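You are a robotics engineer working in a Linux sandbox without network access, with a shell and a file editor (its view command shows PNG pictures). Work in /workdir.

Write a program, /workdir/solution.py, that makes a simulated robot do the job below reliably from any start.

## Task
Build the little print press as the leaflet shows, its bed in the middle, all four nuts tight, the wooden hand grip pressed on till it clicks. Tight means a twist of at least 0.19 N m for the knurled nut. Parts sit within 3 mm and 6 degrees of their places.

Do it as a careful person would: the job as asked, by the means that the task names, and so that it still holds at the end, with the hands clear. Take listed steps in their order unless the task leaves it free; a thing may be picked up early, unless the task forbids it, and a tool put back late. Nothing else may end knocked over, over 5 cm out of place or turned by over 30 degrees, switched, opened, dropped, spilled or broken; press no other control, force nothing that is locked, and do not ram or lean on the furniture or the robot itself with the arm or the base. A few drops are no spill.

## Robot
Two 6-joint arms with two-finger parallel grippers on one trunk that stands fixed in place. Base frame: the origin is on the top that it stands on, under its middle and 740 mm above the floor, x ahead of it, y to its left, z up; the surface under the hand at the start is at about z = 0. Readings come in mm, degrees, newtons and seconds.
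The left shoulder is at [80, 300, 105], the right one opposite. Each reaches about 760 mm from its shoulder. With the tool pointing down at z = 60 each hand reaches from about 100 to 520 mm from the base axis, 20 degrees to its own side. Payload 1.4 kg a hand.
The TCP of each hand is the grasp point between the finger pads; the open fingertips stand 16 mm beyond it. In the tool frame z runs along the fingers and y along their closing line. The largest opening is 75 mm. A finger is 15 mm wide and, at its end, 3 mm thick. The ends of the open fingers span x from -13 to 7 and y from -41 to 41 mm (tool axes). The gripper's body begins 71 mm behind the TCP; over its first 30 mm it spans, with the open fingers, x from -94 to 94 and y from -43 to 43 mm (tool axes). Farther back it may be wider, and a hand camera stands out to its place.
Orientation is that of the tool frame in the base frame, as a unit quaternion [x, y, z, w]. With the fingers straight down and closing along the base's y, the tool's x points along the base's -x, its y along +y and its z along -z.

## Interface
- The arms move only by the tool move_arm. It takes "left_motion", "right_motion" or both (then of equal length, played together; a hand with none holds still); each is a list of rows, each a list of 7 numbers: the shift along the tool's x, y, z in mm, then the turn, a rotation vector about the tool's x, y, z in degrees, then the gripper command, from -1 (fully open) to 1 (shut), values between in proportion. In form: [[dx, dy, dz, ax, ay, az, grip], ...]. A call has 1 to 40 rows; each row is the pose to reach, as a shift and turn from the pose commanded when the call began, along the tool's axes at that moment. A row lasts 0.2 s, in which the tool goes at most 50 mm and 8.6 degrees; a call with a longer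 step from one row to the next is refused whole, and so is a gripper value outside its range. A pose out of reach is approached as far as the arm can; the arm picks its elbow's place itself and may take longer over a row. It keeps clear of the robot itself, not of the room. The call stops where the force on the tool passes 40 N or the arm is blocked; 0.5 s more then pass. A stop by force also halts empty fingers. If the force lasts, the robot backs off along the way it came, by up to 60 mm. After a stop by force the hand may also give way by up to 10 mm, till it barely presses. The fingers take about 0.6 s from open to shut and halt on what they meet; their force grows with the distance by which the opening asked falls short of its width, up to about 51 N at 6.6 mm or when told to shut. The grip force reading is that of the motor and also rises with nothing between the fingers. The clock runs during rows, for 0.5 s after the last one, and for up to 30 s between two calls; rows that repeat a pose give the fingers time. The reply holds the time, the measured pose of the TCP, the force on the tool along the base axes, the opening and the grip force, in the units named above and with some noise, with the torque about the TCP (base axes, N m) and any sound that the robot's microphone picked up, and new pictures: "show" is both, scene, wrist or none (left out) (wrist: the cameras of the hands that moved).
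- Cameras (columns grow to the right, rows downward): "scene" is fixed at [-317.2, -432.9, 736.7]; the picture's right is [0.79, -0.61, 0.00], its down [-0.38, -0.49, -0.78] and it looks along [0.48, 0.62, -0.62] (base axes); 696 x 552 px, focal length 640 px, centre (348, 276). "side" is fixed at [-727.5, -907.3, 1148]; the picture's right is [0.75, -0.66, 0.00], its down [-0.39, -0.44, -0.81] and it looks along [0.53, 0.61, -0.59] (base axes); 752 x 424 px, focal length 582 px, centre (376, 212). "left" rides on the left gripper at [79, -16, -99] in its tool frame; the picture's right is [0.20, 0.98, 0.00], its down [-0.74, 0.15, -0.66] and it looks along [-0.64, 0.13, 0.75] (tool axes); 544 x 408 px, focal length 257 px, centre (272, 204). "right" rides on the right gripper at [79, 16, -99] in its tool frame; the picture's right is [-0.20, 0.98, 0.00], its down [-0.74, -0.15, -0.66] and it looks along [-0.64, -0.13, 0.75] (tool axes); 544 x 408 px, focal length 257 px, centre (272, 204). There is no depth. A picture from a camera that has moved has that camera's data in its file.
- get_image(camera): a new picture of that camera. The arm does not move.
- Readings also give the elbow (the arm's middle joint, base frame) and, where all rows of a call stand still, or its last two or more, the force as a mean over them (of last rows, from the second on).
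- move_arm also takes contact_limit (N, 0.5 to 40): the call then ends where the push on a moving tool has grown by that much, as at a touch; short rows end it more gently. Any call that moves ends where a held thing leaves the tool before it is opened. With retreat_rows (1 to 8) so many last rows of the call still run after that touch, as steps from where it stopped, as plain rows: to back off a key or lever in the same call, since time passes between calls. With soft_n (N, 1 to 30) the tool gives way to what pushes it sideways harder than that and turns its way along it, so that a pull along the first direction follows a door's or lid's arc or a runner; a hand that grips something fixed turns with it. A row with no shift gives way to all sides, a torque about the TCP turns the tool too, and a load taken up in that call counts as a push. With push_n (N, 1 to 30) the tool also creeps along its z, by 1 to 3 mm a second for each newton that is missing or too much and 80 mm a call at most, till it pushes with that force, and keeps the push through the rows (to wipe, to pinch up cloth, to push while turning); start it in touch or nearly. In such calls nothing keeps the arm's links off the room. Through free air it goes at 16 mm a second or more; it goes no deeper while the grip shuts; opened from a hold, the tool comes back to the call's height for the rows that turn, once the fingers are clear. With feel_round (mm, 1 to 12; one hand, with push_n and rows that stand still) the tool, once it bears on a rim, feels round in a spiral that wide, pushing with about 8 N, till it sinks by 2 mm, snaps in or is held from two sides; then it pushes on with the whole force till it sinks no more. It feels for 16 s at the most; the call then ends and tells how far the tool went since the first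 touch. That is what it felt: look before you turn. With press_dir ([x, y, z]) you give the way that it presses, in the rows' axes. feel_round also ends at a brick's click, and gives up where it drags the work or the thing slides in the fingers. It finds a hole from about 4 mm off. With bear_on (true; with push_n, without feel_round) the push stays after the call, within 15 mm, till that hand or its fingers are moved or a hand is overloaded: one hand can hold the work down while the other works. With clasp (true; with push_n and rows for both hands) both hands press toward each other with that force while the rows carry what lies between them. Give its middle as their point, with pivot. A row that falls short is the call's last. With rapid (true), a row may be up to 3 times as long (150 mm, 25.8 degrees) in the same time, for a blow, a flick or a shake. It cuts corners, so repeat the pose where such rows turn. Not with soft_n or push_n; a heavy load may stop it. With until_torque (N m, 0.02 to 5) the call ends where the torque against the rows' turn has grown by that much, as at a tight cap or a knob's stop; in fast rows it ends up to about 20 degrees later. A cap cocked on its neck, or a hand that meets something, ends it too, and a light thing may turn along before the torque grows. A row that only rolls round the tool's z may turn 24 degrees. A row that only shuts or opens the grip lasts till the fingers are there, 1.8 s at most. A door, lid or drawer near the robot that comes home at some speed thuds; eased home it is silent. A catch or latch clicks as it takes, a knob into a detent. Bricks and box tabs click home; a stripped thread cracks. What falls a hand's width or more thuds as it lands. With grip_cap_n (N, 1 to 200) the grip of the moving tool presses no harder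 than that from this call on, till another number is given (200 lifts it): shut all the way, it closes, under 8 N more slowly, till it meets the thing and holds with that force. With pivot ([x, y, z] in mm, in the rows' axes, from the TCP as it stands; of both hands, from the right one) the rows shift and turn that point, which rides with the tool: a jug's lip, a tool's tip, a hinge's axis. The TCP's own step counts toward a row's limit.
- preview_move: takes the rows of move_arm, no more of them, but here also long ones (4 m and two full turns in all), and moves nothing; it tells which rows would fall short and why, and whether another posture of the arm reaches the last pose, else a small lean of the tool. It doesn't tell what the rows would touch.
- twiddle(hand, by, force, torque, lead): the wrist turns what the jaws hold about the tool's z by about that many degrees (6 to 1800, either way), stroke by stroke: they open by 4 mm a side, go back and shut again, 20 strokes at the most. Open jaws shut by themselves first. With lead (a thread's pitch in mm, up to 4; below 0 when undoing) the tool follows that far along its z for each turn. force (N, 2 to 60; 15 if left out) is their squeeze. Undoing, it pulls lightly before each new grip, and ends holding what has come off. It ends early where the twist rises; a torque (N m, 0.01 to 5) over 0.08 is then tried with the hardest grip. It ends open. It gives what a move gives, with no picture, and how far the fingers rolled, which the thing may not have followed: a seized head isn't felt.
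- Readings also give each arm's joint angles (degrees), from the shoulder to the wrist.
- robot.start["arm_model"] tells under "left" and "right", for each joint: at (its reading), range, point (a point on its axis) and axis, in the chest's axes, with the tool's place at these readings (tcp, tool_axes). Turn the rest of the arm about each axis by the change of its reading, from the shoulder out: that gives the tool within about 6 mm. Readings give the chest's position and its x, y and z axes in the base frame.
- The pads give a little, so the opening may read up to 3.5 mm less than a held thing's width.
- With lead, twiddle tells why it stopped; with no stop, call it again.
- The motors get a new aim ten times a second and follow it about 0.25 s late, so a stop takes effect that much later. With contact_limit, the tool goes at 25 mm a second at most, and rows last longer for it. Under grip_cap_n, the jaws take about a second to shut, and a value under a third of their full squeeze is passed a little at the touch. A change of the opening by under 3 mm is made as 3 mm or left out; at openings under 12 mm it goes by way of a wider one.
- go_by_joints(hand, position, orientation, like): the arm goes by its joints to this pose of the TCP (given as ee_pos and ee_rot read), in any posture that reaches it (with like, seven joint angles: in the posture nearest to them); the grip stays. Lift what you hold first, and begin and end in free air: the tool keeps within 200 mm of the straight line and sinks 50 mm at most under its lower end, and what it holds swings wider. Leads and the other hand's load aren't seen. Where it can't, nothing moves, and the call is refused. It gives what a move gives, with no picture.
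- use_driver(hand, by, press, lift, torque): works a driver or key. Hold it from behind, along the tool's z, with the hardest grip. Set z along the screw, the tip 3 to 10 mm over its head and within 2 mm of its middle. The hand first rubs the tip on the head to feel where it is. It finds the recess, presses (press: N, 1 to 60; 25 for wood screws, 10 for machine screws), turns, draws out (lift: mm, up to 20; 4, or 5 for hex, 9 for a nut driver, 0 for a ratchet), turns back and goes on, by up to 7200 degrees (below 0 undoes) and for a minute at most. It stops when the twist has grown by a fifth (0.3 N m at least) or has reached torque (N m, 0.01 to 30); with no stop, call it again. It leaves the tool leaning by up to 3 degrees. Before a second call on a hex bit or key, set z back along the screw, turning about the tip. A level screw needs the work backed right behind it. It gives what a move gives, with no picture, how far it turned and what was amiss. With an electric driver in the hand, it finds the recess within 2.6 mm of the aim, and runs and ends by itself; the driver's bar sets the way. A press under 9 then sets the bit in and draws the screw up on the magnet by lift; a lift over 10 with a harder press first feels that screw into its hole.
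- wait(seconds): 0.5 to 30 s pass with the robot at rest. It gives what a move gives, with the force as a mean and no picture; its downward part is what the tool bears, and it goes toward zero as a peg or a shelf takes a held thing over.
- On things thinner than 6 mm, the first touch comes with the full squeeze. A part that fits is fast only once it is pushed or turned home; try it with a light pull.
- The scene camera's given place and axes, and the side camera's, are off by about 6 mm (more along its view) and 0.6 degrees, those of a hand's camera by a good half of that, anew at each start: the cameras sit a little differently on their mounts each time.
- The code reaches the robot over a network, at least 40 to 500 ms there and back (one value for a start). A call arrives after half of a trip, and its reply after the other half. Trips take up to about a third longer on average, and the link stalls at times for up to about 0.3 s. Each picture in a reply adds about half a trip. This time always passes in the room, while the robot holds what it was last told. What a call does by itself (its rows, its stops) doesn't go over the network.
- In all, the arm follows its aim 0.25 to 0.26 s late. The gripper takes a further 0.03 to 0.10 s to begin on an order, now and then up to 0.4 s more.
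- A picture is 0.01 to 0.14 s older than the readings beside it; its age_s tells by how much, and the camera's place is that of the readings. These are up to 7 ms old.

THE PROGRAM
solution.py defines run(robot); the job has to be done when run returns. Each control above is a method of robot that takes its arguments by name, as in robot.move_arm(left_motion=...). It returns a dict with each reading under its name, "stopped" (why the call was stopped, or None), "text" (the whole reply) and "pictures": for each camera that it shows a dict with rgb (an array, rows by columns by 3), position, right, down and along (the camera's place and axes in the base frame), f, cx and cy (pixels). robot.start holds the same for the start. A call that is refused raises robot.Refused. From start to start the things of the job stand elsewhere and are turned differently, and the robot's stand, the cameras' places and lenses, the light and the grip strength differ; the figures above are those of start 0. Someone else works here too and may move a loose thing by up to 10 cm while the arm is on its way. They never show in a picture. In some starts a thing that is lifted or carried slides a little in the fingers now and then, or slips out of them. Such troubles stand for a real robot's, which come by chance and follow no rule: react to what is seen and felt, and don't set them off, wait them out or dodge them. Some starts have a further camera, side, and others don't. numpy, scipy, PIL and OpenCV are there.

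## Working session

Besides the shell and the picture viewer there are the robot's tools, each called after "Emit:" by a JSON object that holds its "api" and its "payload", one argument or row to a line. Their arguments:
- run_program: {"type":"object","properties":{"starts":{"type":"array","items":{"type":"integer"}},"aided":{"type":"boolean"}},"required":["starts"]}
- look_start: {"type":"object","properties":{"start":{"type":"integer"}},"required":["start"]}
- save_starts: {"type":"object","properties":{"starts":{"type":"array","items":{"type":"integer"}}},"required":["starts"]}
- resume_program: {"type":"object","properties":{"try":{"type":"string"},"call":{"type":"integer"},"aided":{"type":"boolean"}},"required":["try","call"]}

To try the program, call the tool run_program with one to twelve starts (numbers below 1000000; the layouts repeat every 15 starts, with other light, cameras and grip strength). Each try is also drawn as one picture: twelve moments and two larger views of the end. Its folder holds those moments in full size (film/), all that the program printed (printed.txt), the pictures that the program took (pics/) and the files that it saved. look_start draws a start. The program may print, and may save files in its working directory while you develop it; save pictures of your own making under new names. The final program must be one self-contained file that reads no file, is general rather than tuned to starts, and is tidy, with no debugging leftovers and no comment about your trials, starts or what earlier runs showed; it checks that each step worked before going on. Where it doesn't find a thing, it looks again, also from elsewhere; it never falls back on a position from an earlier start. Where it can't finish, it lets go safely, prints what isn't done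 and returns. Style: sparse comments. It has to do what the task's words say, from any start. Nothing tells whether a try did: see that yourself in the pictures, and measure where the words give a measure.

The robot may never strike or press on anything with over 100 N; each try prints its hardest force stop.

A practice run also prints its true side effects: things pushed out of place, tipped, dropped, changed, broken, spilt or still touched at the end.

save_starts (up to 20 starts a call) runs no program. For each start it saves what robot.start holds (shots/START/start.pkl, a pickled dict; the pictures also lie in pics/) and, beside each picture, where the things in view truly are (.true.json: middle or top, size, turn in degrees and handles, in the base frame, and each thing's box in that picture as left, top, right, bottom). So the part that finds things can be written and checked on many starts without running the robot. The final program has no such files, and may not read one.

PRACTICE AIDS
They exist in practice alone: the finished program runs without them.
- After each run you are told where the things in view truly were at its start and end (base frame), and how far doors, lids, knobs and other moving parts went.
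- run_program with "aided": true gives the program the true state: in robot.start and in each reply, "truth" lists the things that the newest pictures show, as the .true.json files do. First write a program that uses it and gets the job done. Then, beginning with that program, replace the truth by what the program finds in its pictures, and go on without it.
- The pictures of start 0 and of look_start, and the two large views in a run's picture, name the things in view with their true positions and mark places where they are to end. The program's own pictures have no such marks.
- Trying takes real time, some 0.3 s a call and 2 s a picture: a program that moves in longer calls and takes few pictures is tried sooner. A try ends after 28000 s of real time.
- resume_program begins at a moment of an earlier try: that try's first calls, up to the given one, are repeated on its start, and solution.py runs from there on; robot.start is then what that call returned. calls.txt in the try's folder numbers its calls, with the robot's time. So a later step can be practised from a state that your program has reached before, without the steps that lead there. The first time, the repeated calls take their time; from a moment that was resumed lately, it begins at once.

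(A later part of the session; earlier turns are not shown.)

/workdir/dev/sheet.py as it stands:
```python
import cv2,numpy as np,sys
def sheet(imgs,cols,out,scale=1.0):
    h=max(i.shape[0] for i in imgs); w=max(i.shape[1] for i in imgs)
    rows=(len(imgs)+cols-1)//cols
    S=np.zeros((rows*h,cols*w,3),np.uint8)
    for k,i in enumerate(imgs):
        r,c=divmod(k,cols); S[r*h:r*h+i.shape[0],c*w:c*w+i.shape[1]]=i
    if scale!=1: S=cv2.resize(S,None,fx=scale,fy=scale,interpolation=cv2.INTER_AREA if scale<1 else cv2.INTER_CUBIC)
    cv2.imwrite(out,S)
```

View /workdir/runs/030_start60/film.png

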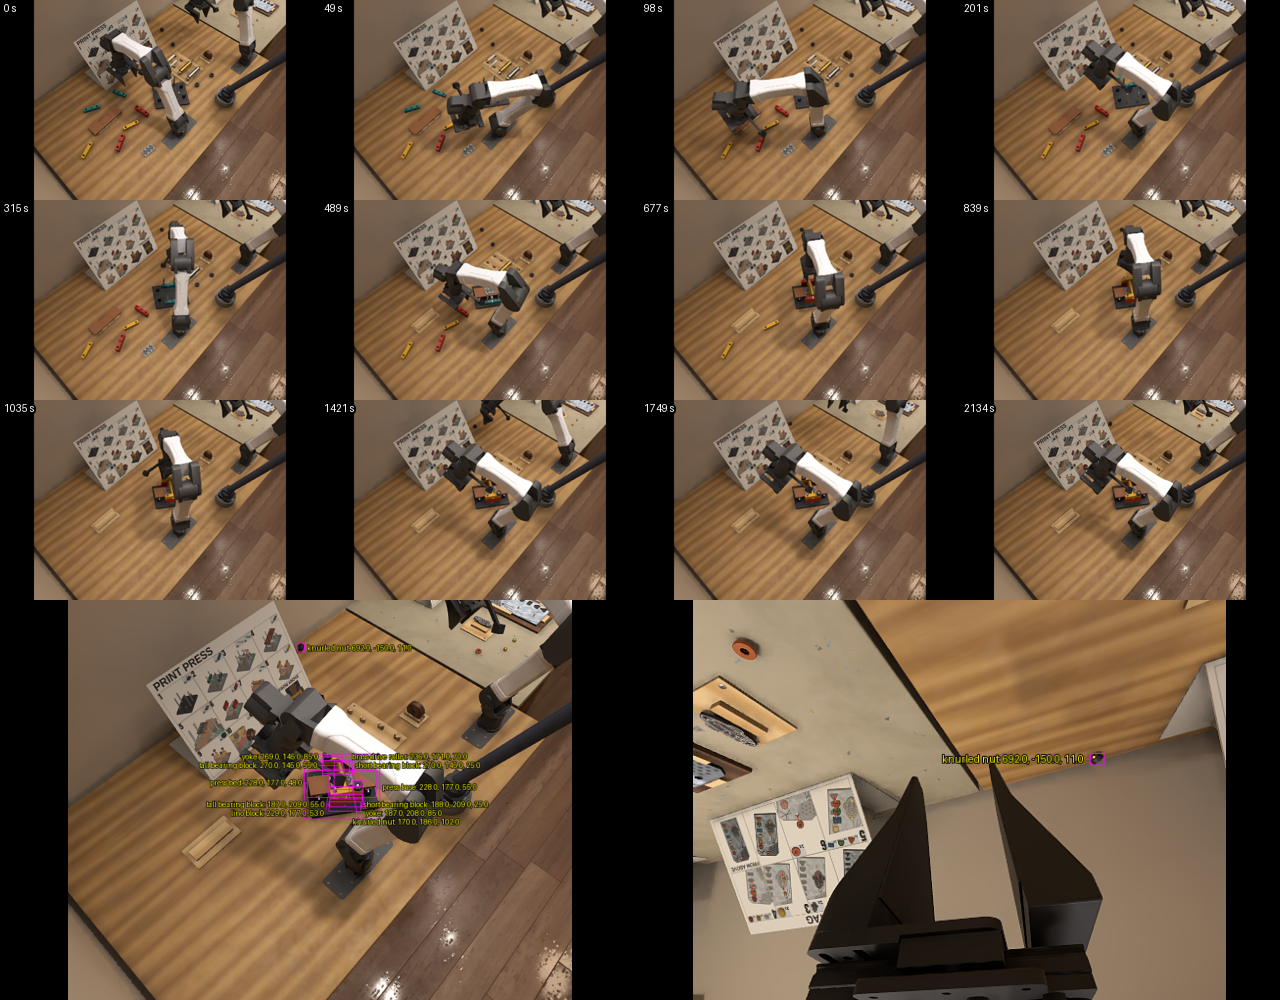

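```bash
cd /workdir && awk -F'[][ ]' '$2>=827 && $2<=870' runs/030_start60/out.txt | cut -c1-200; cat dev/vs.py; ls runs/030_start60 runs/030_start60/views 2>/dev/null | head -20
```

```text
[827 1319] view 116 left tcp [159.38 184.55 143.26] gap 37.10 q [-25. -18.  28.  83. -10. -53.]
[827 1319]    measure press base q 0.86 c 0.94 s 0.37 [212.5 175.1   0.2] yaw 143.1 far 280
[827 1319]    learn press base d [1.19 0.71 0.23] [ 0.15 -0.13 -0.01] strain 0.8
[827 1319]    measure nut q 0.90 c 0.64 s 1.00 [156.9 183.7  95.4] yaw 143.1 far 175
[827 1319]    learn nut d [-0.44 -0.    0.46] [ 0.21 -0.14  0.03] strain 1.2
[827 1319] PLAN nut right cost 1.59 from [ 582.03 -150.36   -0.  ] to [190.36 228.63  94.84] grip [-6.43  0.   24.08] 40.00 True 0 0
[833 1328] view 117 right tcp [ 529.72 -152.18   77.28] gap 74.90 q [ 19.  25.  -1.  26. -12.  14.]
[833 1328]    measure nut q 0.86 c 0.57 s 1.00 [ 584.4 -152.9   -8.1] yaw -0.1 far 209
[833 1328]    learn nut d [ 2.38 -2.52 -8.07] [-0.53  0.59 -0.08] strain 5.2
[839 1335] GRIP nut gap 0.00 off [-0.67  0.08 -0.33]
[841 1338] TROUBLE the fingers missed the nut
[841 1338] PLAN nut right cost 1.59 from [ 582.91 -151.06   -0.02] to [190.35 228.63  94.9 ] grip [-6.43  0.   24.08] 40.00 True 0 0
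[845 1343] view 118 right tcp [ 554.81 -197.29   75.66] gap 74.90 q [  3.  36. -19.  45.  33. -49.]
[845 1343]    measure nut q 0.72 c 0.52 s 1.00 [ 602.2 -161.    -7.1] yaw -0.5 far 211
[845 1343]    learn nut d [19.34 -9.96 -7.12] [-0.51  0.35 -0.5 ] strain 25.9
[845 1343] PLAN nut right cost 1.60 from [ 595.8  -159.5    -0.03] to [190.21 228.55  94.95] grip [-6.43  0.   24.08] 40.00 True 0 0
[849 1346] view 119 right tcp [ 555.2  -195.39   73.59] gap 74.90 q [  6.  30.  -8.  31.  21. -28.]
[849 1346]    measure nut q 0.79 c 0.53 s 1.00 [ 600.6 -152.7   -5. ] yaw 0.1 far 211
[849 1346]    learn nut d [ 4.87  6.84 -4.99] [-0.19  0.61  0.16] strain 3.9
[854 1352] GRIP nut gap 0.00 off [-1.08 -0.66  0.26]
[856 1356] TROUBLE the fingers missed the nut
[856 1356] PLAN nut right cost 2.03 from [ 597.91 -156.42   -0.01] to [190.24 228.51  94.98] grip [-6.43  0.   24.08] 40.00 True 0 0
[860 1360] view 120 right tcp [ 549.14 -139.44   77.25] gap 74.90 q [ 22.  35. -17.  38. -25.  34.]
[860 1360]    measure nut q 0.82 c 0.69 s 1.00 [ 606.  -149.4   -6.2] yaw 0.1 far 209
[860 1360]    learn nut d [ 8.11  7.06 -6.19] [-0.29  0.13  0.15] strain 8.9
[868 1370] GRIP nut gap 0.00 off [-0.51  0.73  0.75]
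[870 1373] TROUBLE the fingers missed the nut
[870 1373] PLAN nut right cost 2.48 from [ 602.86 -150.09   -0.03] to [190.31 228.41  95.04] grip [-6.43  0.   24.08] 40.00 True 0 0
import sys,cv2; sys.path.insert(0,'/workdir/dev')
from sheet import sheet
import glob
run=glob.glob(f'/workdir/runs/{sys.argv[1]}*')[0]; ns=sys.argv[2].split(','); sc=float(sys.argv[3]) if len(sys.argv)>3 else .6
ims=[]
for n in ns:
    im=cv2.imread(f'{run}/views/{int(n):03d}.jpg'); cv2.putText(im,n,(5,30),0,1,(0,255,0),2)
    if len(sys.argv)>4:
        a,b,c,d=map(int,sys.argv[4].split(',')); im=im[b:d,a:c]
    ims.append(im)
sheet(ims,min(len(ims),2 if len(ims)<5 else 3),'/workdir/v/a.png',sc)
runs/030_start60:
calls.txt
film
film.png
fits.pkl
log.pkl
out.txt
pics
printed.txt
solution.py
states
views

runs/030_start60/views:
001.jpg
002.jpg
003.jpg
004.jpg
005.jpg
006.jpg
```

```bash
cd /workdir && cat src/f_scene.py
```

```text
# ---------------------------------------------------------------- knowing where things are

class Thing:
    """A thing on the table (no parent), on the base or in a hand; local is its pose there."""

    def __init__(self, kind, local, parent=None):
        self.kind, self.local, self.parent = kind, local, parent
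        self.sure, self.done, self.seat = True, False, None
        self.eye, self.nearest, self.evidence = None, np.inf, 0.0

    @property
    def at(self):
        return self.parent.at @ self.local if self.parent else self.local


def leaflet_pose(x, y, yaw):
    return flat(x, y, 0, yaw) @ turn(1, 30)


class Leaflet:
    """Finds the standing leaflet by letting every picture vote for its outline."""

    def __init__(self):
        places = itertools.product(range(390, 620, 10), range(-330, 331, 15), range(-24, 25, 4))
        self.poses = np.array([leaflet_pose(*place) for place in places], np.float32)
        self.votes = np.zeros(len(self.poses))
        rim = [((0, y, z), (0, 0, way)) for y in np.linspace(-190, 190, 9) for z, way in ((0, 1), (301, -1))]
        rim += [((0, side * 210, z), (0, -side, 0)) for z in np.linspace(25, 270, 6) for side in (1, -1)]
        self.points = np.float32([[np.add(p, np.multiply(way, side * d)) for p, way in rim for d in (7, 16)] for side in (1, -1)])

    def vote(self, view, free):
        seen = np.float32(inv(view.camera)) @ self.poses
        paint = np.where(free, view.paint("paper"), np.nan).astype(np.float32)
        inside, outside = (cv2.remap(paint, np.float32(view.project(p @ seen[:, :3, :3].transpose(0, 2, 1) + seen[:, None, :3, 3])),
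                                     None, cv2.INTER_NEAREST, borderValue=np.nan) for p in self.points)
        self.votes += np.nansum(inside - outside, 1)

    def obstacles(self):
        return [(LEAFLET, self.poses[self.votes.argmax()].astype(float))] if self.votes.max() > 12 else []


class Scene:
    """The things found so far, and one Kalman filter for the errors of both arms and the base's pose."""

    def __init__(self, robot):
        self.robot = robot
        self.state = np.zeros(2 * len(ARM_DOUBT) + 6)
        self.doubt = np.diag(np.r_[ARM_DOUBT, ARM_DOUBT, np.zeros(6)] ** 2)
        self.slots = {side: np.arange(len(ARM_DOUBT)) + i * len(ARM_DOUBT) for i, side in enumerate(("left", "right"))}
        self.arms = [Arm(robot, side, self.state[slot[0]:slot[-1] + 1]) for side, slot in self.slots.items()]
        self.things, self.base, self.leaflet = [], None, Leaflet()
        self.trunk, self.stands = (trunk_shape([arm.foot for arm in self.arms]), np.eye(4)), {}
        self.fallen, self.hints = set(), []

    def other(self, arm):
        return self.arms[arm is self.arms[0]]

    def of(self, kind):
        return [thing for thing in self.things if thing.kind.family is kind]

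    def missing(self):
        return [kind for kind in (BASE,) + PARTS if sum(t.sure and t.evidence > 0.8 for t in self.of(kind)) < kind.count]

    def right_edge(self):
        """Farther to the right there is another table, with things that are not of this job."""
        return min(-690, self.base.at[1, 3] - 600 if self.base else 0)

    def within_reach(self, points):
        reach = np.min([np.linalg.norm((points - arm.foot)[..., :2], axis=-1) for arm in self.arms], 0)
        return (reach > 55) & (reach < 640) & (points[..., 0] > -100) & (points[..., 1] > self.right_edge())

    def room(self, arm, skip=(), parked=False):
        other = self.other(arm)
        obstacles = [(thing.kind.shape, thing.at) for thing in self.things if thing not in skip and thing is not arm.load]
        obstacles += [(kind.stand, at) for kind, at in self.stands.items()] + [self.trunk]
        obstacles += self.leaflet.obstacles() + other.body(park_joints(other) if parked else other.q)
        # Beyond the things the table may end at a wall.
        return Room(arm, obstacles, max([415] + [thing.at[1, 3] + 125 for thing in self.things if thing.parent is None]))

    def hide(self, view, arms):
        """Rule out the trunk and these arms in a picture."""
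        for shape, at in [self.trunk] + [part for arm in arms for part in arm.body(arm.q)]:
            view.cover(view.free, shape.cages(), at, 2)

    def glance(self, picture):
        """Use a fixed camera's picture to find the leaflet, and for hints where to look."""
        view = View(picture)
        self.hide(view, self.arms)
        self.leaflet.vote(view, view.free > 0)
        self.search(None, view)

    def calibrate(self, arm):
        """Find the camera's true seat from the outline of the open fingers."""
        fingers, view = Thing(FINGERS, np.eye(4), arm), arm.picture()
        note_view(view, arm)  #D
        return self.measure(arm, view, fingers, spread(0.12, 0.1), least=0.62)

    def look(self, arm):
        view = arm.picture()
        keep = np.exp(-np.linalg.norm(arm.read_q - arm.last_seen) / 30 - 0.01)
        passing = self.slots[arm.side][PASSING]
        self.state[passing] *= keep
        self.doubt[passing] *= keep
        self.doubt[:, passing] *= keep
        self.doubt[passing, passing] += (1 - keep ** 2) * ARM_DOUBT[PASSING] ** 2
        arm.last_seen = arm.read_q
        view.camera = arm.at @ arm.mount
        arm.mask(view)
        self.hide(view, [self.other(arm)])
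        note_view(view, arm)  #D
        return view

    def slopes(self, arm, view, thing, at):
        """How the filter's state moves a thing in the picture, in the thing's own axes."""
        slopes, slot = np.zeros((6, len(self.state))), self.slots[arm.side]
        from_camera = -adjoint(inv(at) @ view.camera)
        slopes[:, slot[16:]] = from_camera
        if thing is None or thing.parent is not arm:
            tool_slopes = jacobian(frames(arm.foot, arm.q)) @ arm.error_terms(arm.read_q)
            slopes[:, slot[:16]] = from_camera @ adjoint(inv(arm.mount)) @ tool_slopes
        if thing and self.base and self.base in (thing, thing.parent):
            slopes[:, -6:] = adjoint(inv(at) @ self.base.at)
        return slopes

    def occluders(self, view, thing, at):
        """What may hide a thing that is at this pose; what rests on it goes along with it."""
        back = inv(view.camera)
        near = [(t.kind.shape, at @ t.local if thing and t.parent is thing else t.at) for t in self.things if t is not thing and t.sure]
        near += [(kind.stand, place) for kind, place in self.stands.items() if kind is WHEEL]
        return [(shape, back @ place) for shape, place in near if np.linalg.norm((place - at)[:3, 3]) < 230]

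    def learn(self, arm, view, thing, fit, own):
        """Share out what a fit tells between the filter and the thing, whose own doubt is given."""
        ray, size = inv(fit.seen)[:3, 3], thing.kind.size
        far = np.linalg.norm(ray)
        slopes = self.slopes(arm, view, thing, thing.at)
        noise = np.linalg.inv(fit.info + np.linalg.inv(spread(300, 300))) + spread(far / 1300, far / size / 8)
        scale = 0.25 * far / view.f / size + 0.008 * thing.kind.rolls + fit.shape.rough / size / max(fit.share, 0.25) / 2
        noise[:3, :3] += np.outer(ray, ray) * scale ** 2
        surprise = log6(inv(thing.at) @ view.camera @ fit.seen)
        weights = np.linalg.inv(slopes @ self.doubt @ slopes.T + own + noise)
        strain = surprise @ weights @ surprise
        note("   learn", thing.kind.name, "d", surprise[:3], np.degrees(surprise[3:]), "strain %.1f" % strain)  #D
        if strain > 60:
            return False
        gain = self.doubt @ slopes.T @ weights
        self.state += gain @ surprise
        self.doubt -= gain @ slopes @ self.doubt
        self.doubt = (self.doubt + self.doubt.T) / 2
        thing.local = thing.local @ exp6(own @ weights @ surprise)
        if self.base:
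            self.base.local = self.base.local @ exp6(self.state[-6:])
            self.state[-6:] = 0
        view.camera = arm.at @ arm.mount
        return True

    def floor(self, at):
        """The height of what a thing would lie on there."""
        below = [(kind.stand, place) for kind, place in self.stands.items()] + [(BASE.shape, t.at) for t in self.of(BASE) if t.sure]
        tops = [shape.centres[0, 2] + shape.halves[0, 2] for shape, place in below
                if np.all(np.abs((inv(place) @ at)[:2, 3] - shape.centres[0, :2]) < shape.halves[0, :2])]
        return max(tops, default=0.0)

    def places(self, kind, at, eye):
        """Poses on the line of sight from eye at which a thing would be borne, each with how unlikely it is."""
        def on(level):
            return shift(*(at[:3, 3] - eye) * (level - at[2, 3]) / (at[2, 3] - eye[2])) @ at

        lying = on(kind.rise if kind is BASE else self.floor(at) + kind.rise)
        if kind.home not in self.stands:
            return [(on(z), 0.0) for z in kind.perches] + [(lying, 0.07 * bool(kind.perches))]
        perched = on(kind.perches[-1])
        x, y = (inv(self.stands[kind.home]) @ perched)[:2, 3]
        off = np.hypot(x / 2, np.abs(np.subtract(kind.slots, y)).min())
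        if off > 25 or abs(perched[2, 3] - lying[2, 3]) < 1:
            return [(lying, 0.0)]
        return [(perched, 0.1 * ramp(off, 5, 14)), (lying, 0.08 * ramp(-off, -12, -4))]

    def measure(self, arm, view, thing, *doubts, least=0.55):
        """Fit a thing where it is expected, within ever wider doubts. Tells whether it was there."""
        kind, loose = thing.kind, thing.parent is None and thing is not self.base
        places, fits = [(thing.at, 0.0)], []
        if loose:
            places = self.places(kind, thing.at, thing.at[:3, 3] + UP if thing.eye is None else thing.eye)
            if kind in (BRASS, WHEEL):
                places += [(at @ turn(2, 180), odds + 0.03) for at, odds in places[:1]]
        for tier, own in enumerate(doubts):
            for at, odds in places:
                slopes = self.slopes(arm, view, thing, at)
                doubt = slopes @ self.doubt @ slopes.T + own + spread(0.4, 0.4)
                found = locate(view, kind.shape, inv(view.camera) @ at, doubt, self.occluders(view, thing, at), odds + 0.06 * tier)
                fits += [(fit, own) for fit in found]
            fit, own = max(fits, key=lambda option: option[0].merit(0.3 if loose else 0.05))
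            if fit.quality > 0.78 and fit.strain() < 25:
                break
        note_fit("measure", kind, fit)  #D
        if fit.quality < least or (loose and fit.colour < 0.15):
            return False
        if thing is self.base:
            self.doubt[-6:, -6:] += own
            own = np.zeros((6, 6))
        before, thing.local = thing.local, view.camera @ fit.guess if loose else thing.local
        if not self.learn(arm, view, thing, fit, own):
            thing.local = before
            return False
        if thing.parent is None:
            self.sighted(view, thing, fit)
        return True

    def sighted(self, view, thing, fit):
        kind, thing.eye = thing.kind, view.camera[:3, 3]
        thing.evidence += fit.quality * min(1, fit.share + 0.2)
        if kind.stand and abs(thing.at[2, 3] - kind.perches[0]) < 3 and apart(self.stands.get(kind, thing.at), thing.at)[0] < 45:
            self.stands[kind] = flat(*thing.at[:2, 3], 0, heading(thing.at))
            if kind is BRASS and not self.of(STEEL):
                # The steel roller is hard to tell from the wood that it mirrors: check the next cradle for it.
                self.things.append(Thing(STEEL, thing.at @ shift(y=STEEL.slots[0])))
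                self.things[-1].sure = False

    def forget(self, thing):
        self.things.remove(thing)
        if thing.evidence <= 1:
            self.stands.pop(thing.kind, None)
        else:
            self.hints += [(thing.kind.family, carry(shift(*thing.at[:2, 3]) @ turn(2, a), (70, 0, 8))) for a in range(0, 360, 60)]

    def in_view(self, view, thing):
        seen = inv(view.camera) @ thing.at
        if not 0 < seen[2, 3] < np.linalg.norm(seen[:3, 3]) < 250 + 2 * thing.kind.size:
            return False
        share = Outline(view, thing.kind.shape, seen, self.occluders(view, thing, thing.at)).share
        return share > (0.5 if self.base in (thing, thing.parent or thing) else 0.72)

    def scan(self, arm, view, things):
        """Check these loose things if the picture shows them, then search it for what is missing."""
        for thing in sorted(things, key=lambda t: -t.kind.size):
            if (thing.parent is None or not thing.sure) and self.in_view(view, thing):
                own = spread(3, 3) if thing.parent else lying_doubt(thing.kind, 3, 3)
                missed, thing.sure = not thing.sure, self.measure(arm, view, thing, own)
                if not thing.sure and (missed or 0 < thing.evidence < 0.8) and thing is not self.base:
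                    self.forget(thing)
        self.search(arm, view)

    def search(self, arm, view):
        """Look for missing things on each patch of their paint that nothing explains yet."""
        for colours in ALIKE:
            missing = self.missing()
            kinds = [kind for family in (BASE,) + PARTS for kind in [family] + family.tumbles * (family in self.fallen)
                     if kind.shape.colour in colours and (family in missing or len(colours) > 1)]
            if any(kind.family in missing for kind in kinds):
                for pixels in self.patches(view, colours):
                    self.identify(arm, view, pixels, kinds)

    def patches(self, view, colours):
        mask = np.uint8(np.max([view.paint(colour) for colour in colours], 0) > 0.45) * view.free
        for shape, at in [(t.kind.shape, t.at) for t in self.things if t.sure] + self.leaflet.obstacles():
            view.cover(mask, shape.cages(), at)
        mask = cv2.morphologyEx(mask, cv2.MORPH_OPEN, np.ones((2, 2)))
        count, labels, stats, _ = cv2.connectedComponentsWithStats(cv2.morphologyEx(mask, cv2.MORPH_CLOSE, np.ones((3, 3))))
        areas = stats[1:, cv2.CC_STAT_AREA]
        return [np.argwhere(labels == i + 1)[:, ::-1] for i in np.argsort(-areas)[:14] if areas[i] > 30]

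    def identify(self, arm, view, pixels, kinds):
        """Let these kinds compete for a patch; where none wins or it is too far off, keep it as a hint."""
        spot, options = view.on_level(pixels.mean(0), 12), []
        far = np.linalg.norm(spot - view.camera[:3, 3])
        for kind in kinds:
            level = min(self.places(kind, shift(*spot), view.camera[:3, 3]), key=lambda place: place[1])[0][2, 3]
            area = cv2.contourArea(cv2.convexHull(np.float32(view.project(carry(inv(view.camera) @ flat(*spot[:2], level, 45), kind.core)))))
            if not (self.within_reach(spot) and 0.22 * area < len(pixels) < (8 if kind is GUIDE else 3) * area):
                continue
            self.hints.append((kind.family, spot))
            if arm and far < 290 + 2 * kind.size:
                options += [(score, kind, at) for score, at in proposals(view, kind, pixels, level)]
        options.sort(key=lambda option: -option[0])
        fits = [(self.fit_anew(arm, view, kind, at), kind) for score, kind, at in options[:5] if score > max(0.2, 0.6 * options[0][0])]
        fits = [(fit, kind) for fit, kind in fits if fit.colour > 0.25 and fit.share > (0.45 if kind is BASE else 0.6)]
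        if fits:
            fit, kind = max(fits, key=lambda option: option[0].merit() + 0.2 * option[0].covers(pixels) - 0.02 * (option[1].count == 0))
            if fit.quality > 0.64 + max(0, 0.8 - fit.share) * (kind is not BASE) and kind.family in self.missing():
                self.adopt(arm, view, kind, fit)

    def fit_anew(self, arm, view, kind, at):
        slopes, ray = self.slopes(arm, view, None, at), (inv(at) @ view.camera)[:3, 3]
        doubt, errors = spread(1.5 + kind.size / 35, (1, 1, 5)), slopes @ self.doubt @ slopes.T
        doubt[3:, 3:] += errors[3:, 3:]
        doubt[:3, :3] += np.outer(ray, ray) * ((errors[2, 2] + 16 * bool(kind.perches)) / ray[2] ** 2 + 0.01 ** 2)
        others = self.occluders(view, self.base if kind is BASE else None, at)
        fit = max(locate(view, kind.shape, inv(view.camera) @ at, doubt, others, rounds=1), key=Fit.merit)
        note_fit("anew", kind, fit)  #D
        return fit

    def adopt(self, arm, view, kind, fit):
        """Take a new find for a thing that had gone astray, or else for one not seen before."""
        seen = view.camera @ fit.seen
        at, _ = min(self.places(kind, seen, view.camera[:3, 3]), key=lambda place: apart(place[0], seen)[0] + 100 * place[1])
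        thing = Thing(kind, flat(*at[:3, 3], heading(at)))
        clash = [t for t in self.things if t.kind.shape.distance(carry(inv(t.at) @ thing.at, kind.core)).min() < -4]
        if any(t.sure and not (kind is BASE and t.parent) for t in clash):
            return
        own, old = lying_doubt(kind, 30, 20) + spread((0, 0, 4 * (kind is GUIDE)), 0), self.base
        if kind is BASE:
            self.base = thing
            self.doubt[-6:], self.doubt[:, -6:] = 0, 0
            self.doubt[-6:, -6:], own = own, np.zeros((6, 6))
        if not self.learn(arm, view, thing, fit, own):
            self.base = old
        elif kind is BASE and old:
            self.base, old.sure = old, True
            old.local = min((thing.local @ m for m, _ in BASE.turns), key=lambda m: apart(m, old.local)[1])
            self.doubt[-6:], self.doubt[:, -6:] = 0, 0
            self.doubt[-6:, -6:] = lying_doubt(BASE, 3, 2)
            self.sighted(view, old, fit)
        else:
            for ghost in clash:
                if not ghost.sure and ghost is not self.base:
                    self.forget(ghost)
            kin = self.of(kind.family)
            if len(kin) == kind.family.count:
                self.forget(min((t for t in kin if not t.sure or t.evidence <= 0.8), key=lambda t: (t.sure, apart(t.at, thing.at)[0])))
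            self.things.append(thing)
            self.sighted(view, thing, fit)
            thing.nearest = np.linalg.norm(fit.seen[:3, 3])
            note("found", kind.name, thing.at[:3, 3], heading(thing.at), "tumbled" * (kind.count == 0))  #D


def lying_doubt(kind, mm, degrees):
    return spread((mm, mm, 0.7 if kind.perches else 0.2), (0.2, 0.2, degrees))


def held_doubt(thing, mm):
    """A held thing can slide and turn between the pads, but hardly out of their plane."""
    pads = adjoint(inv(thing.local) @ shift(z=8))
    return pads @ spread((mm, 0.25, mm), (0.5, 1.3 * mm, 0.5)) @ pads.T


def park_joints(arm):
    return np.array([8.0 * arm.sign, -25, 12, 78, 0, 0])
```

```bash
cd /workdir && cat src/g_plan.py src/e_arm.py
```

```text
# ---------------------------------------------------------------- choosing grips and views

STANDOFF, LIFT, PLAY, CLAMP = 70.0, 36.0, 7.0, 58.0
HAND_CORNERS = np.array([(85, 0, -107, 24), (-90, 0, -63, 1)])


def way_in(kind, seat):
    """The direction (base axes) from which a part comes to its seat, and from how far."""
    if kind is WHEEL:
        return seat[:3, 0], kind.entry + 22
    return UP, POST_TOP + 17 - seat[2, 3] - kind.shape.bounds()[0][2]


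class Reach:
    """The ways in which an arm can hold a part at one place; moves are the steps to and from it."""

    def __init__(self, arm, kind, at, room, moves, opening, grips, turns, margin):
        self.arm, self.kind, self.at, self.room, self.moves, self.opening = arm, kind, at, room, moves, opening
        self.turns, self.margin, self.hands = turns, 0.3 if grips else margin, [hand_balls(arm.sign, opening)] * len(moves)
        self.grips = grips or [grip for _, grip in kind.grips]
        tools = at @ np.array([m for m, _ in turns]) @ np.array(self.grips)[:, None]
        aloft = (tools[..., 2, :] @ np.c_[HAND_CORNERS[:, :3], np.ones(len(HAND_CORNERS))].T > HAND_CORNERS[:, 3]).all(2)
        spare = np.zeros(aloft.shape)
        spare[aloft] = np.min([arm.leeway(before @ tools[aloft] @ after) for before, after in moves], 0)
        self.costs = np.where(spare > 2.3 * self.margin, np.maximum(0, 12 - spare) / 5 + [cost for _, cost in turns], np.inf)
        for tool in arm.failed:
            self.costs += 4 * np.exp(-(((tools - tool) / (0.4, 0.4, 0.4, 20)) ** 2).sum((2, 3)))
        self.bounds, self.checked = self.costs.min(1), {}

    def cost(self, g, t):
        if (g, t) not in self.checked:
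            least, tool = np.inf if np.isfinite(self.costs[g, t]) else -np.inf, self.at @ self.turns[t][0] @ self.grips[g]
            for (before, after), hand in zip(self.moves, self.hands):
                if least > self.margin:
                    least = min(least, self.room.clearance(joints(self.arm.foot, before @ tool @ after), hand))
            self.checked[g, t] = self.costs[g, t] + max(0, 6 - least) / 2.5 if least > self.margin else np.inf
        return self.checked[g, t]

    def possible(self):
        return any(np.isfinite(self.best(g)[0]) for g in np.flatnonzero(np.isfinite(self.bounds)))

    def best(self, g):
        """The cost of grip g here, and the part's turn that goes with it."""
        best = np.inf, None
        for t in np.argsort(self.costs[g]):
            if self.costs[g, t] < best[0] and self.cost(g, t) < best[0]:
                best = self.cost(g, t), self.turns[t][0]
        self.bounds[g] = best[0]
        return best


def on_table(arm, kind, at, room, grips=None, pinch=0, turns=None, opening=None):
    """In a pinch the hand stands off less; it may lean, so that the part tilts as it is gripped (1), or come less open (2)."""
    same, turns, standoff = np.eye(4), turns or kind.turns, 48 if pinch else STANDOFF
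    if pinch and not kind.rolls:
        neck, leans = shift(z=kind.shape.bounds()[1][2] - 8), (0, 10, -10, 18, -18, 25, -25) if pinch == 1 else (0, 8, -8)
        turns = [(m @ neck @ turn(0, lean) @ inv(neck), cost + abs(lean) / 5) for m, cost in turns for lean in leans]
    moves = [(same, shift(z=-d)) for d in (0, 18, 38, standoff)] + [(shift(z=d), same) for d in (LIFT / 2, LIFT)]
    opening = opening or min(OPEN, kind.width + 2 * (PLAY, PLAY + 2, PLAY / 2)[pinch])
    reach = Reach(arm, kind, at, room, moves, opening, grips, turns, 0.6 if pinch else 1.3)
    reach.pinch, reach.standoff, reach.seat, reach.rest = pinch, standoff, None, kind
    reach.hands[3] = hand_balls(arm.sign, OPEN)
    return reach


def on_press(arm, kind, base, seat, room, grips=None, pinch=0):
    way, rise = way_in(kind, seat)
    moves = [(shift(*(base.at[:3, :3] @ way * d)), np.eye(4)) for d in np.linspace(0, rise, int(rise / 22) + 2)]
    reach = Reach(arm, kind, base.at @ seat, room, moves, kind.width + 7, grips, kind.turns, 0.6 if pinch else 1.3)
    reach.seat = seat
    return reach


Move = collections.namedtuple("Move", "cost grip source take goal put")


def best_move(pairs, limit=np.inf):
    """The cheapest way from a source to a goal, among these pairs of reaches."""
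    best = None
    options = [(kind_cost + a.bounds[g] + b.bounds[g], i, g) for i, (a, b) in enumerate(pairs)
               for g, (kind_cost, _) in enumerate(a.kind.grips)]
    for bound, i, g in sorted(options):
        if bound >= limit:
            break
        (source, goal), (cost, grip) = pairs[i], pairs[i][0].kind.grips[g]
        for reach in sorted((goal, source), key=lambda reach: len(reach.turns)):
            if cost + source.bounds[g] + goal.bounds[g] < limit:
                reach.best(g)
        if cost + source.bounds[g] + goal.bounds[g] < limit:
            limit = cost + source.bounds[g] + goal.bounds[g]
            best = Move(limit, grip, source, source.best(g)[1], goal, goal.best(g)[1])
    return best


def free_places(scene, thing, kind):
    """Poses on bare table for a thing that is to lie as this kind, those near the middle first."""
    room = scene.room(scene.arms[0], [thing], parked=True)
    middle = np.array([260, np.clip((scene.base.at[1, 3] + thing.at[1, 3]) / 4, -120, 120)])
    spots = sorted(itertools.product(range(100, 460, 30), range(-420, 421, 30)), key=lambda p: np.linalg.norm(p - middle))
    for x, y in spots:
        for yaw in (0,) if kind.period <= 20 else RNG.permutation(np.arange(0, 360, 30))[:5]:
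            at = flat(x, y, kind.rise, yaw)
            if room.gap_to(placed(at, kind.hull[::3])) > 18 and room.gap_to(np.array([(x, y, 10, 20.0)])) > 10:
                yield at


def seat_goals(scene, things, seats, pinch):
    rooms = {arm: scene.room(arm, things, parked=True) for arm in scene.arms}
    return {arm: [on_press(arm, things[0].kind, scene.base, seat, rooms[arm], pinch=pinch) for seat in seats] for arm in rooms}


def turn_goals(scene, thing, kind, count=16):
    """Places to put a fallen part down at, turned in the hand so that it lies nearer to the right way up."""
    rooms, goals = {arm: scene.room(arm, [thing], parked=True) for arm in scene.arms}, {arm: [] for arm in scene.arms}
    rest = next(other for other in [kind.family] + kind.family.tumbles if other.flips == kind.flips - 1)
    ways, onward = kind.ways_down(rest), turn_goals(scene, thing, rest, 4) if rest.flips else None
    for at in itertools.islice(free_places(scene, thing, rest), 0, 3 * count, 3):
        there = [on_table(arm, rest, at, rooms[arm]) for arm in rooms] if onward else []
        move = best_move([(reach, goal) for reach in there for goal in onward[reach.arm]], 8)
        extra = 0 if onward is None else move.cost if move else 8
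        for arm in rooms:
            goals[arm].append(on_table(arm, kind, at, rooms[arm], turns=[(m, cost + extra) for m, cost in ways]))
            goals[arm][-1].rest = rest
    return goals


def plan(scene, things, goals, pinch):
    """The next move for one of these things: to a goal if possible, else to a place that leads on to one."""
    kind = things[0].kind
    rooms = {(arm, thing): scene.room(arm, [thing], parked=True) for arm in scene.arms for thing in things}
    sources = {key: on_table(key[0], kind, key[1].at, room, pinch=pinch) for key, room in rooms.items()}
    for (arm, thing), source in sources.items():
        source.thing = thing
    best = best_move([(source, goal) for source in sources.values() for goal in goals[source.arm]])
    if best and kind.flips:
        return best
    limit = best.cost - 3 if best else np.inf
    givers = {key for key, source in sources.items() if source.possible()}
    takers = {arm: [goal for goal in goals[arm] if goal.possible()] for arm in scene.arms}
    for thing in things:
        arms = [arm for arm in scene.arms if (arm, thing) in givers]
        for count, at in enumerate(free_places(scene, thing, kind) if arms and any(takers.values()) else ()):
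            if limit < 1.5 or count > (30 if best else 120):
                break
            there = [on_table(arm, kind, at, rooms[arm, thing]) for arm in scene.arms if arm in arms or takers[arm]]
            onward = best_move([(reach, goal) for reach in there for goal in takers[reach.arm]], limit)
            first = onward and best_move([(sources[r.arm, thing], r) for r in there if r.arm in arms], limit - onward.cost)
            if first:
                best, limit = first, first.cost + onward.cost - 0.3
    return best


def axle_sides(scene):
    """The seats of the brass roller that leave its long axle where the hand grip can best be put on."""
    costs, real = [], scene.things
    for brass, wheel in zip(BRASS.seats, WHEEL.seats):
        scene.things = [thing for thing in real if thing.kind.family not in (BRASS, YOKE, NUT, WHEEL)]
        for kind, seat in [(BRASS, brass)] + [(kind, seat) for kind in (YOKE, NUT) for seat in kind.seats]:
            scene.things.append(Thing(kind, seat, scene.base))
        reaches = [on_press(arm, WHEEL, scene.base, wheel, scene.room(arm, parked=True), pinch=1) for arm in scene.arms]
        cost = min(reach.best(g)[0] + WHEEL.grips[g][0] for reach in reaches for g in range(len(WHEEL.grips)))
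        scene.things.append(Thing(WHEEL, wheel, scene.base))
        costs.append(min(cost, 50) + min([option[0] for option in clamps(scene, wheel)] + [50]))
    scene.things = real
    note("axle sides", costs)  #D
    return [seat for seat, cost in zip(BRASS.seats, costs) if cost < min(costs) + 2]


def longest_stroke(scene, nut):
    """An arm and its tool poses, from the nut's centre, for the longest clockwise turn of a nut on its post."""
    options, centre = [], shift(*nut.at[:3, 3])
    for arm in scene.arms:
        room, hand = scene.room(arm, [nut], parked=True), hand_balls(arm.sign, NUT.width + 14)
        bearing = np.degrees(np.arctan2(*(centre[:3, 3] - arm.foot)[1::-1]))
        for cost, grip in NUT.grips:
            tools = np.array([turn(2, bearing + yaw) @ grip for yaw in range(110, -111, -10)])
            spare = np.minimum(*(arm.leeway(centre @ shift(z=z) @ tools) for z in (-8, 10)))
            good = [s > 4 and room.clearance(joints(arm.foot, centre @ shift(z=-5) @ tool), hand) > 1.5 for s, tool in zip(spare, tools)]
            runs, count = ndimage.label(good)
            for run in range(1, count + 1):
                steps = np.flatnonzero(runs == run)
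                extra = max(0, len(steps) - 17) // 2
                steps = steps[extra:len(steps) - extra]
                options.append((len(steps) - 1.5 * cost + (apart(arm.at, centre)[0] < 100), arm, tools[steps]))
    _, arm, tools = max(options, key=lambda option: option[0], default=(0, None, ()))
    if len(tools) < 3:
        raise Trouble("no way to turn the nut")
    return arm, tools


def clamps(scene, seat):
    """Arms and tool poses, from the wheel's seat, that have the yoke and the wheel between the fingers."""
    options, frame = [], scene.base.at @ seat
    for arm in scene.arms:
        room, hand = scene.room(arm, parked=True), hand_balls(arm.sign, CLAMP)
        for side, pitch, lean, depth in itertools.product((1, -1), range(-15, 61, 15), (0, 8, 16), (6, 10, 14, 17)):
            attitude = turn(1, lean) @ pointing(90 * side, pitch)
            tip = carry(pointing(90 * side, pitch), (-1, 0, -depth)) + (13, 0, 0)
            tool = shift(*(tip - carry(attitude, (1, 20 * np.sign(attitude[0, 1]), 16)))) @ attitude
            path = [frame @ tool @ shift(z=-d) for d in (0, 15, 40)]
            if arm.leeway(np.array(path)).min() > 4:
                spare = min(room.clearance(q, hand) for q in joints(arm.foot, np.array(path)))
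                if spare > 1:
                    options.append((depth / 4 + lean / 8 + max(0, 3 - spare) + abs(pitch - 10) / 40, arm, tool))
    return sorted(options, key=lambda option: option[0])


class Survey:
    """Chooses postures that show the parts of the table that have not been seen lately."""

    def __init__(self, scene):
        self.scene = scene
        cells = np.array([(x, y, 8.0) for x in range(-90, 700, 25) for y in range(-900, 901, 25) if np.hypot(x - 60, abs(y) - 300) < 640])
        self.cells = cells[scene.trunk[0].distance(cells) > 12]
        self.wanted, self.postures, self.clear = np.ones(len(self.cells)), {}, {}
        for arm in scene.arms:
            qs = RNG.uniform((-105, -45, -25, 40, -60, -108), (105, 25, 65, 82, 60, 108), (3500, 6))
            tools = np.array([frames(arm.foot, q)[-1] for q in qs])
            keep = (tools[:, 2, 3] > 150) & (tools[:, 2, 3] < 280) & (tools[:, 2, 2] < -0.65) & (arm.leeway(tools) > 5)
            self.postures[arm] = qs[keep], tools[keep] @ arm.mount
            view = View(scene.robot.start["pictures"][arm.side])
            view.camera = arm.at @ arm.mount
            arm.mask(view)
            self.clear[arm] = view, cv2.erode(view.free, np.ones((55, 55)), borderValue=0)

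    def shown(self, arm, cameras):
        """For each camera pose, which cells lie near enough, well clear of the fingers and not behind the robot."""
        view, clear = self.clear[arm]
        eyes = np.float32(cameras[:, None, :3, 3])
        points = (np.float32(self.cells) - eyes) @ np.float32(cameras[:, :3, :3])
        return (lookup(clear, view.project(points), cv2.INTER_NEAREST) > 0) & ((points ** 2).sum(2) < 325 ** 2)

    def next_view(self):
        scene = self.scene

        def around(point, radius):
            return np.exp(-(np.linalg.norm(self.cells - point, axis=1) / radius) ** 2)

        missing = scene.missing()
        weights = around(np.median([t.at[:3, 3] for t in scene.things if t.sure] or [(280, 0, 0)], 0), 430)
        weights += 15 * np.max([around(spot, 35) for kind, spot in scene.hints if kind in missing] + [0 * weights], 0)
        for thing in scene.things:
            if not thing.sure or thing.evidence <= 0.8:
                weights += 15 * around(thing.at[:3, 3], 35) + 2 * around(thing.at[:3, 3], 110) * (not thing.sure)
        weights *= scene.within_reach(self.cells)
        for shape, at in scene.leaflet.obstacles():
            weights *= shape.distance(carry(inv(at), self.cells)) > 0
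        options = []
        for arm in scene.arms:
            qs, cameras = self.postures[arm]
            scores = self.shown(arm, cameras) @ (weights * self.wanted) * RNG.uniform(0.9, 1, len(qs))
            scores *= (cameras[:, 1, 3] > scene.right_edge() + 150) / (1 + np.abs(qs - arm.q).max(1) / 400)
            options += [(scores[i], arm, qs[i]) for i in np.argsort(-scores)[:150]]
        rooms = {arm: scene.room(arm, parked=True) for arm in scene.arms}
        for _, arm, q in sorted(options, key=lambda option: -option[0]):
            if rooms[arm].clearance(q, arm.hand(OPEN)) > 18:
                return arm, q
        return None

    def mark(self, arm, view):
        shown = self.shown(arm, view.camera[None])[0]
        clear = view.shows(carry(inv(view.camera), self.cells))
        self.wanted[shown] *= np.where(clear[shown], 0.12, 0.4)

    def start_over(self):
        self.wanted[:], self.scene.hints = 1, []


# ---------------------------------------------------------------- moving an arm

class Trouble(Exception):
    """A step did not work out."""


class Slip(Trouble):
    """A held part has moved in the fingers or left them."""


# What is unknown of an arm: joint offsets, give under weight, passing errors (degrees), the camera's seat.
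ARM_DOUBT = np.r_[np.full(6, 2.2), 0.2, 0.25, 0.8, 0.8, np.full(6, 0.25), 2, 2, 4, np.radians([0.22, 0.22, 0.22])]
PASSING = slice(10, 16)


class Arm:
    """One arm. Poses are true ones unless called read: the errors between them are learnt from pictures."""

    def __init__(self, robot, side, errors):
        self.robot, self.side, self.errors = robot, side, errors
        self.sign = 1 if side == "left" else -1
        self.foot = np.add(robot.start["chest position"], (60, 300 * self.sign, 0))
        self.take(robot.start)
        self.sent, self.opening, self.load, self.last_seen = self.read, OPEN, None, self.read_q
        self.heard, self.failed = "", []
        self.seat = inv(self.read) @ View(robot.start["pictures"][side]).camera

    def take(self, reply):
        def reading(name):
            return reply[f"{self.side}_{name}"]
        self.read = pose(Rotation.from_quat(reading("ee_rot")).as_matrix(), reading("ee_pos"))
        self.read_q, self.gap = joints(self.foot, self.read), reading("finger_gap")
        self.force, self.moment = np.array(reading("force")), np.array(reading("moment"))

    def error_terms(self, q):
        return np.c_[np.eye(6), np.eye(6)[:, 1:5] * gravity_load(frames(self.foot, q)), np.eye(6)]

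    @property
    def q(self):
        return self.read_q + self.error_terms(self.read_q) @ self.errors[:16]

    @property
    def at(self):
        return frames(self.foot, self.q)[-1]

    @property
    def mount(self):
        return self.seat @ exp6(self.errors[16:])

    def leeway(self, tools):
        return leeway(self.foot, joints(self.foot, tools) - (self.q - self.read_q))

    def as_read(self, q):
        read = q
        for _ in range(2):
            read = q - self.error_terms(read) @ self.errors[:16]
        return frames(self.foot, read)[-1]

    def hand(self, gap=None):
        hand = hand_balls(self.sign, self.gap if gap is None else gap)
        return hand._replace(balls=np.vstack([hand.balls, placed(self.load.local, self.load.kind.hull)])) if self.load else hand

    def body(self, q):
        """The links and the hand as obstacles for the other arm."""
        chain, links = frames(self.foot, q), Shape()
        upper = placed(chain[1], np.array([(0, 0, 65, 42), (0, 0, 130, 38)]))
        for *centre, radius in np.vstack([upper, link_balls(chain)]):
            links.solid(centre, (radius,) * 3, 2)
        return [(links, np.eye(4)), (hand_shape(self.sign, self.gap), chain[-1])]

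    def motion(self, reads):
        moves = [log6(inv(self.sent) @ read) for read in reads]
        return {f"{self.side}_motion": [np.r_[x[:3], np.degrees(x[3:]), 1 - 2 * self.opening / OPEN].tolist() for x in moves]}

    def may(self, stops):
        """Ask whether the robot would let the arm go through these joint angles, for its own body."""
        lengths = np.r_[0, np.cumsum(np.abs(np.diff(stops, axis=0)).max(1) + 1e-3)]
        marks = np.unique(np.r_[np.linspace(0, lengths[-1], 20), lengths[-20:]])[1:]
        path = np.transpose([np.interp(marks, lengths, angles) for angles in np.transpose(stops)])
        try:
            return "robot's body" not in self.robot.preview_move(**self.motion(map(self.as_read, path)))["text"]
        except self.robot.Refused:
            return True

    def play(self, reads, mm=45.0, degrees=8.0, free=True, **options):
        """Go through these read poses. Tells whether the arm got to the end without a stop."""
        path = []
        for read in reads:
            path += between(path[-1] if path else self.sent, read, mm, degrees)
        while path:
            chunk, path = path[:40], path[40:]
            try:
                reply = self.robot.move_arm(**self.motion(chunk), **options)
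            except self.robot.Refused as refusal:
                raise Trouble(f"a move was refused: {refusal}") from None
            self.take(reply)
            self.heard += " ".join(line for line in reply["text"].splitlines() if line.startswith("heard"))
            if reply["stopped"] or "out of reach" in reply["text"]:
                note("  stop", self.side, reply["stopped"], self.force, [t for t in reply["text"].split("\n") if "reach" in t])  #D
                self.sent = self.read
                return False
            self.sent = chunk[-1]
        if free:
            # Part of what the arm fell short by will last: allow for it in the next move.
            short = log6(inv(self.sent) @ self.read)
            self.sent = self.sent @ exp6(short * np.repeat((np.clip(np.linalg.norm(short[:3]) / 3, 0.45, 0.9), 0.45), 3))
        return True

    def line(self, tool, mm=12.0, degrees=4.0, **options):
        steps = between(self.at, tool, 25, 10)
        return self.play([self.as_read(joints(self.foot, step)) for step in steps], mm, degrees, **options)

    def follow(self, stops, pace=1.0):
        """Go through these joint angles, easing in and out of each."""
        reads = []
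        for a, b in zip(stops, stops[1:]):
            if np.any(a != b):
                mm, degrees = apart(frames(self.foot, a)[-1], frames(self.foot, b)[-1])
                n = int(max(mm / 27, degrees / 5.5, np.abs(b - a).max() / 6) / pace) + 2
                reads += [self.as_read(a + (b - a) * (3 - 2 * t) * t * t) for t in np.arange(1, n + 1) / n]
        return self.play(reads)

    def settle(self, tool, tolerance, way=UP, points=((0, 0, 16),), tries=5):
        """Nudge the arm till these points of the tool lie true, above all across the given way."""
        for _ in range(tries + 1):
            off = carry(self.at, points) - carry(tool, points)
            miss = np.linalg.norm(off - 0.6 * np.outer(off @ way, way), axis=1).max()
            if miss < tolerance or _ == tries:
                return miss
            self.line(tool)

    def fingers(self, opening, **options):
        self.opening = opening
        self.play([self.sent] * 2, free=False, **options)

    def holds(self, kind):
        return -5 < self.gap - kind.width < 4

    def check_hold(self):
        if self.load and not (self.holds(self.load.kind) if self.load.sure else self.gap > 3):
            raise Slip(f"the {self.load.kind.name} has slipped")

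    def rest(self):
        self.take(self.robot.wait(seconds=0.5))

    def picture(self):
        self.rest()
        view = View(self.robot.get_image(camera=self.side)["pictures"][self.side])
        view.camera = self.at @ self.mount
        return view

    def mask(self, view):
        """Rule out the hand's own parts in its picture."""
        fingers = [[(x, side * (self.gap / 2 + y), z) for z, front, rear, thick in pair for x in (front, rear) for y in (0, thick + 1)]
                   for side in (1, -1) for pair in zip(FINGER, FINGER[1:])]
        view.cover(view.free, fingers + [list(itertools.product((10, -93), (-52, 52), (-60.5, -90)))], self.at, 3)
```

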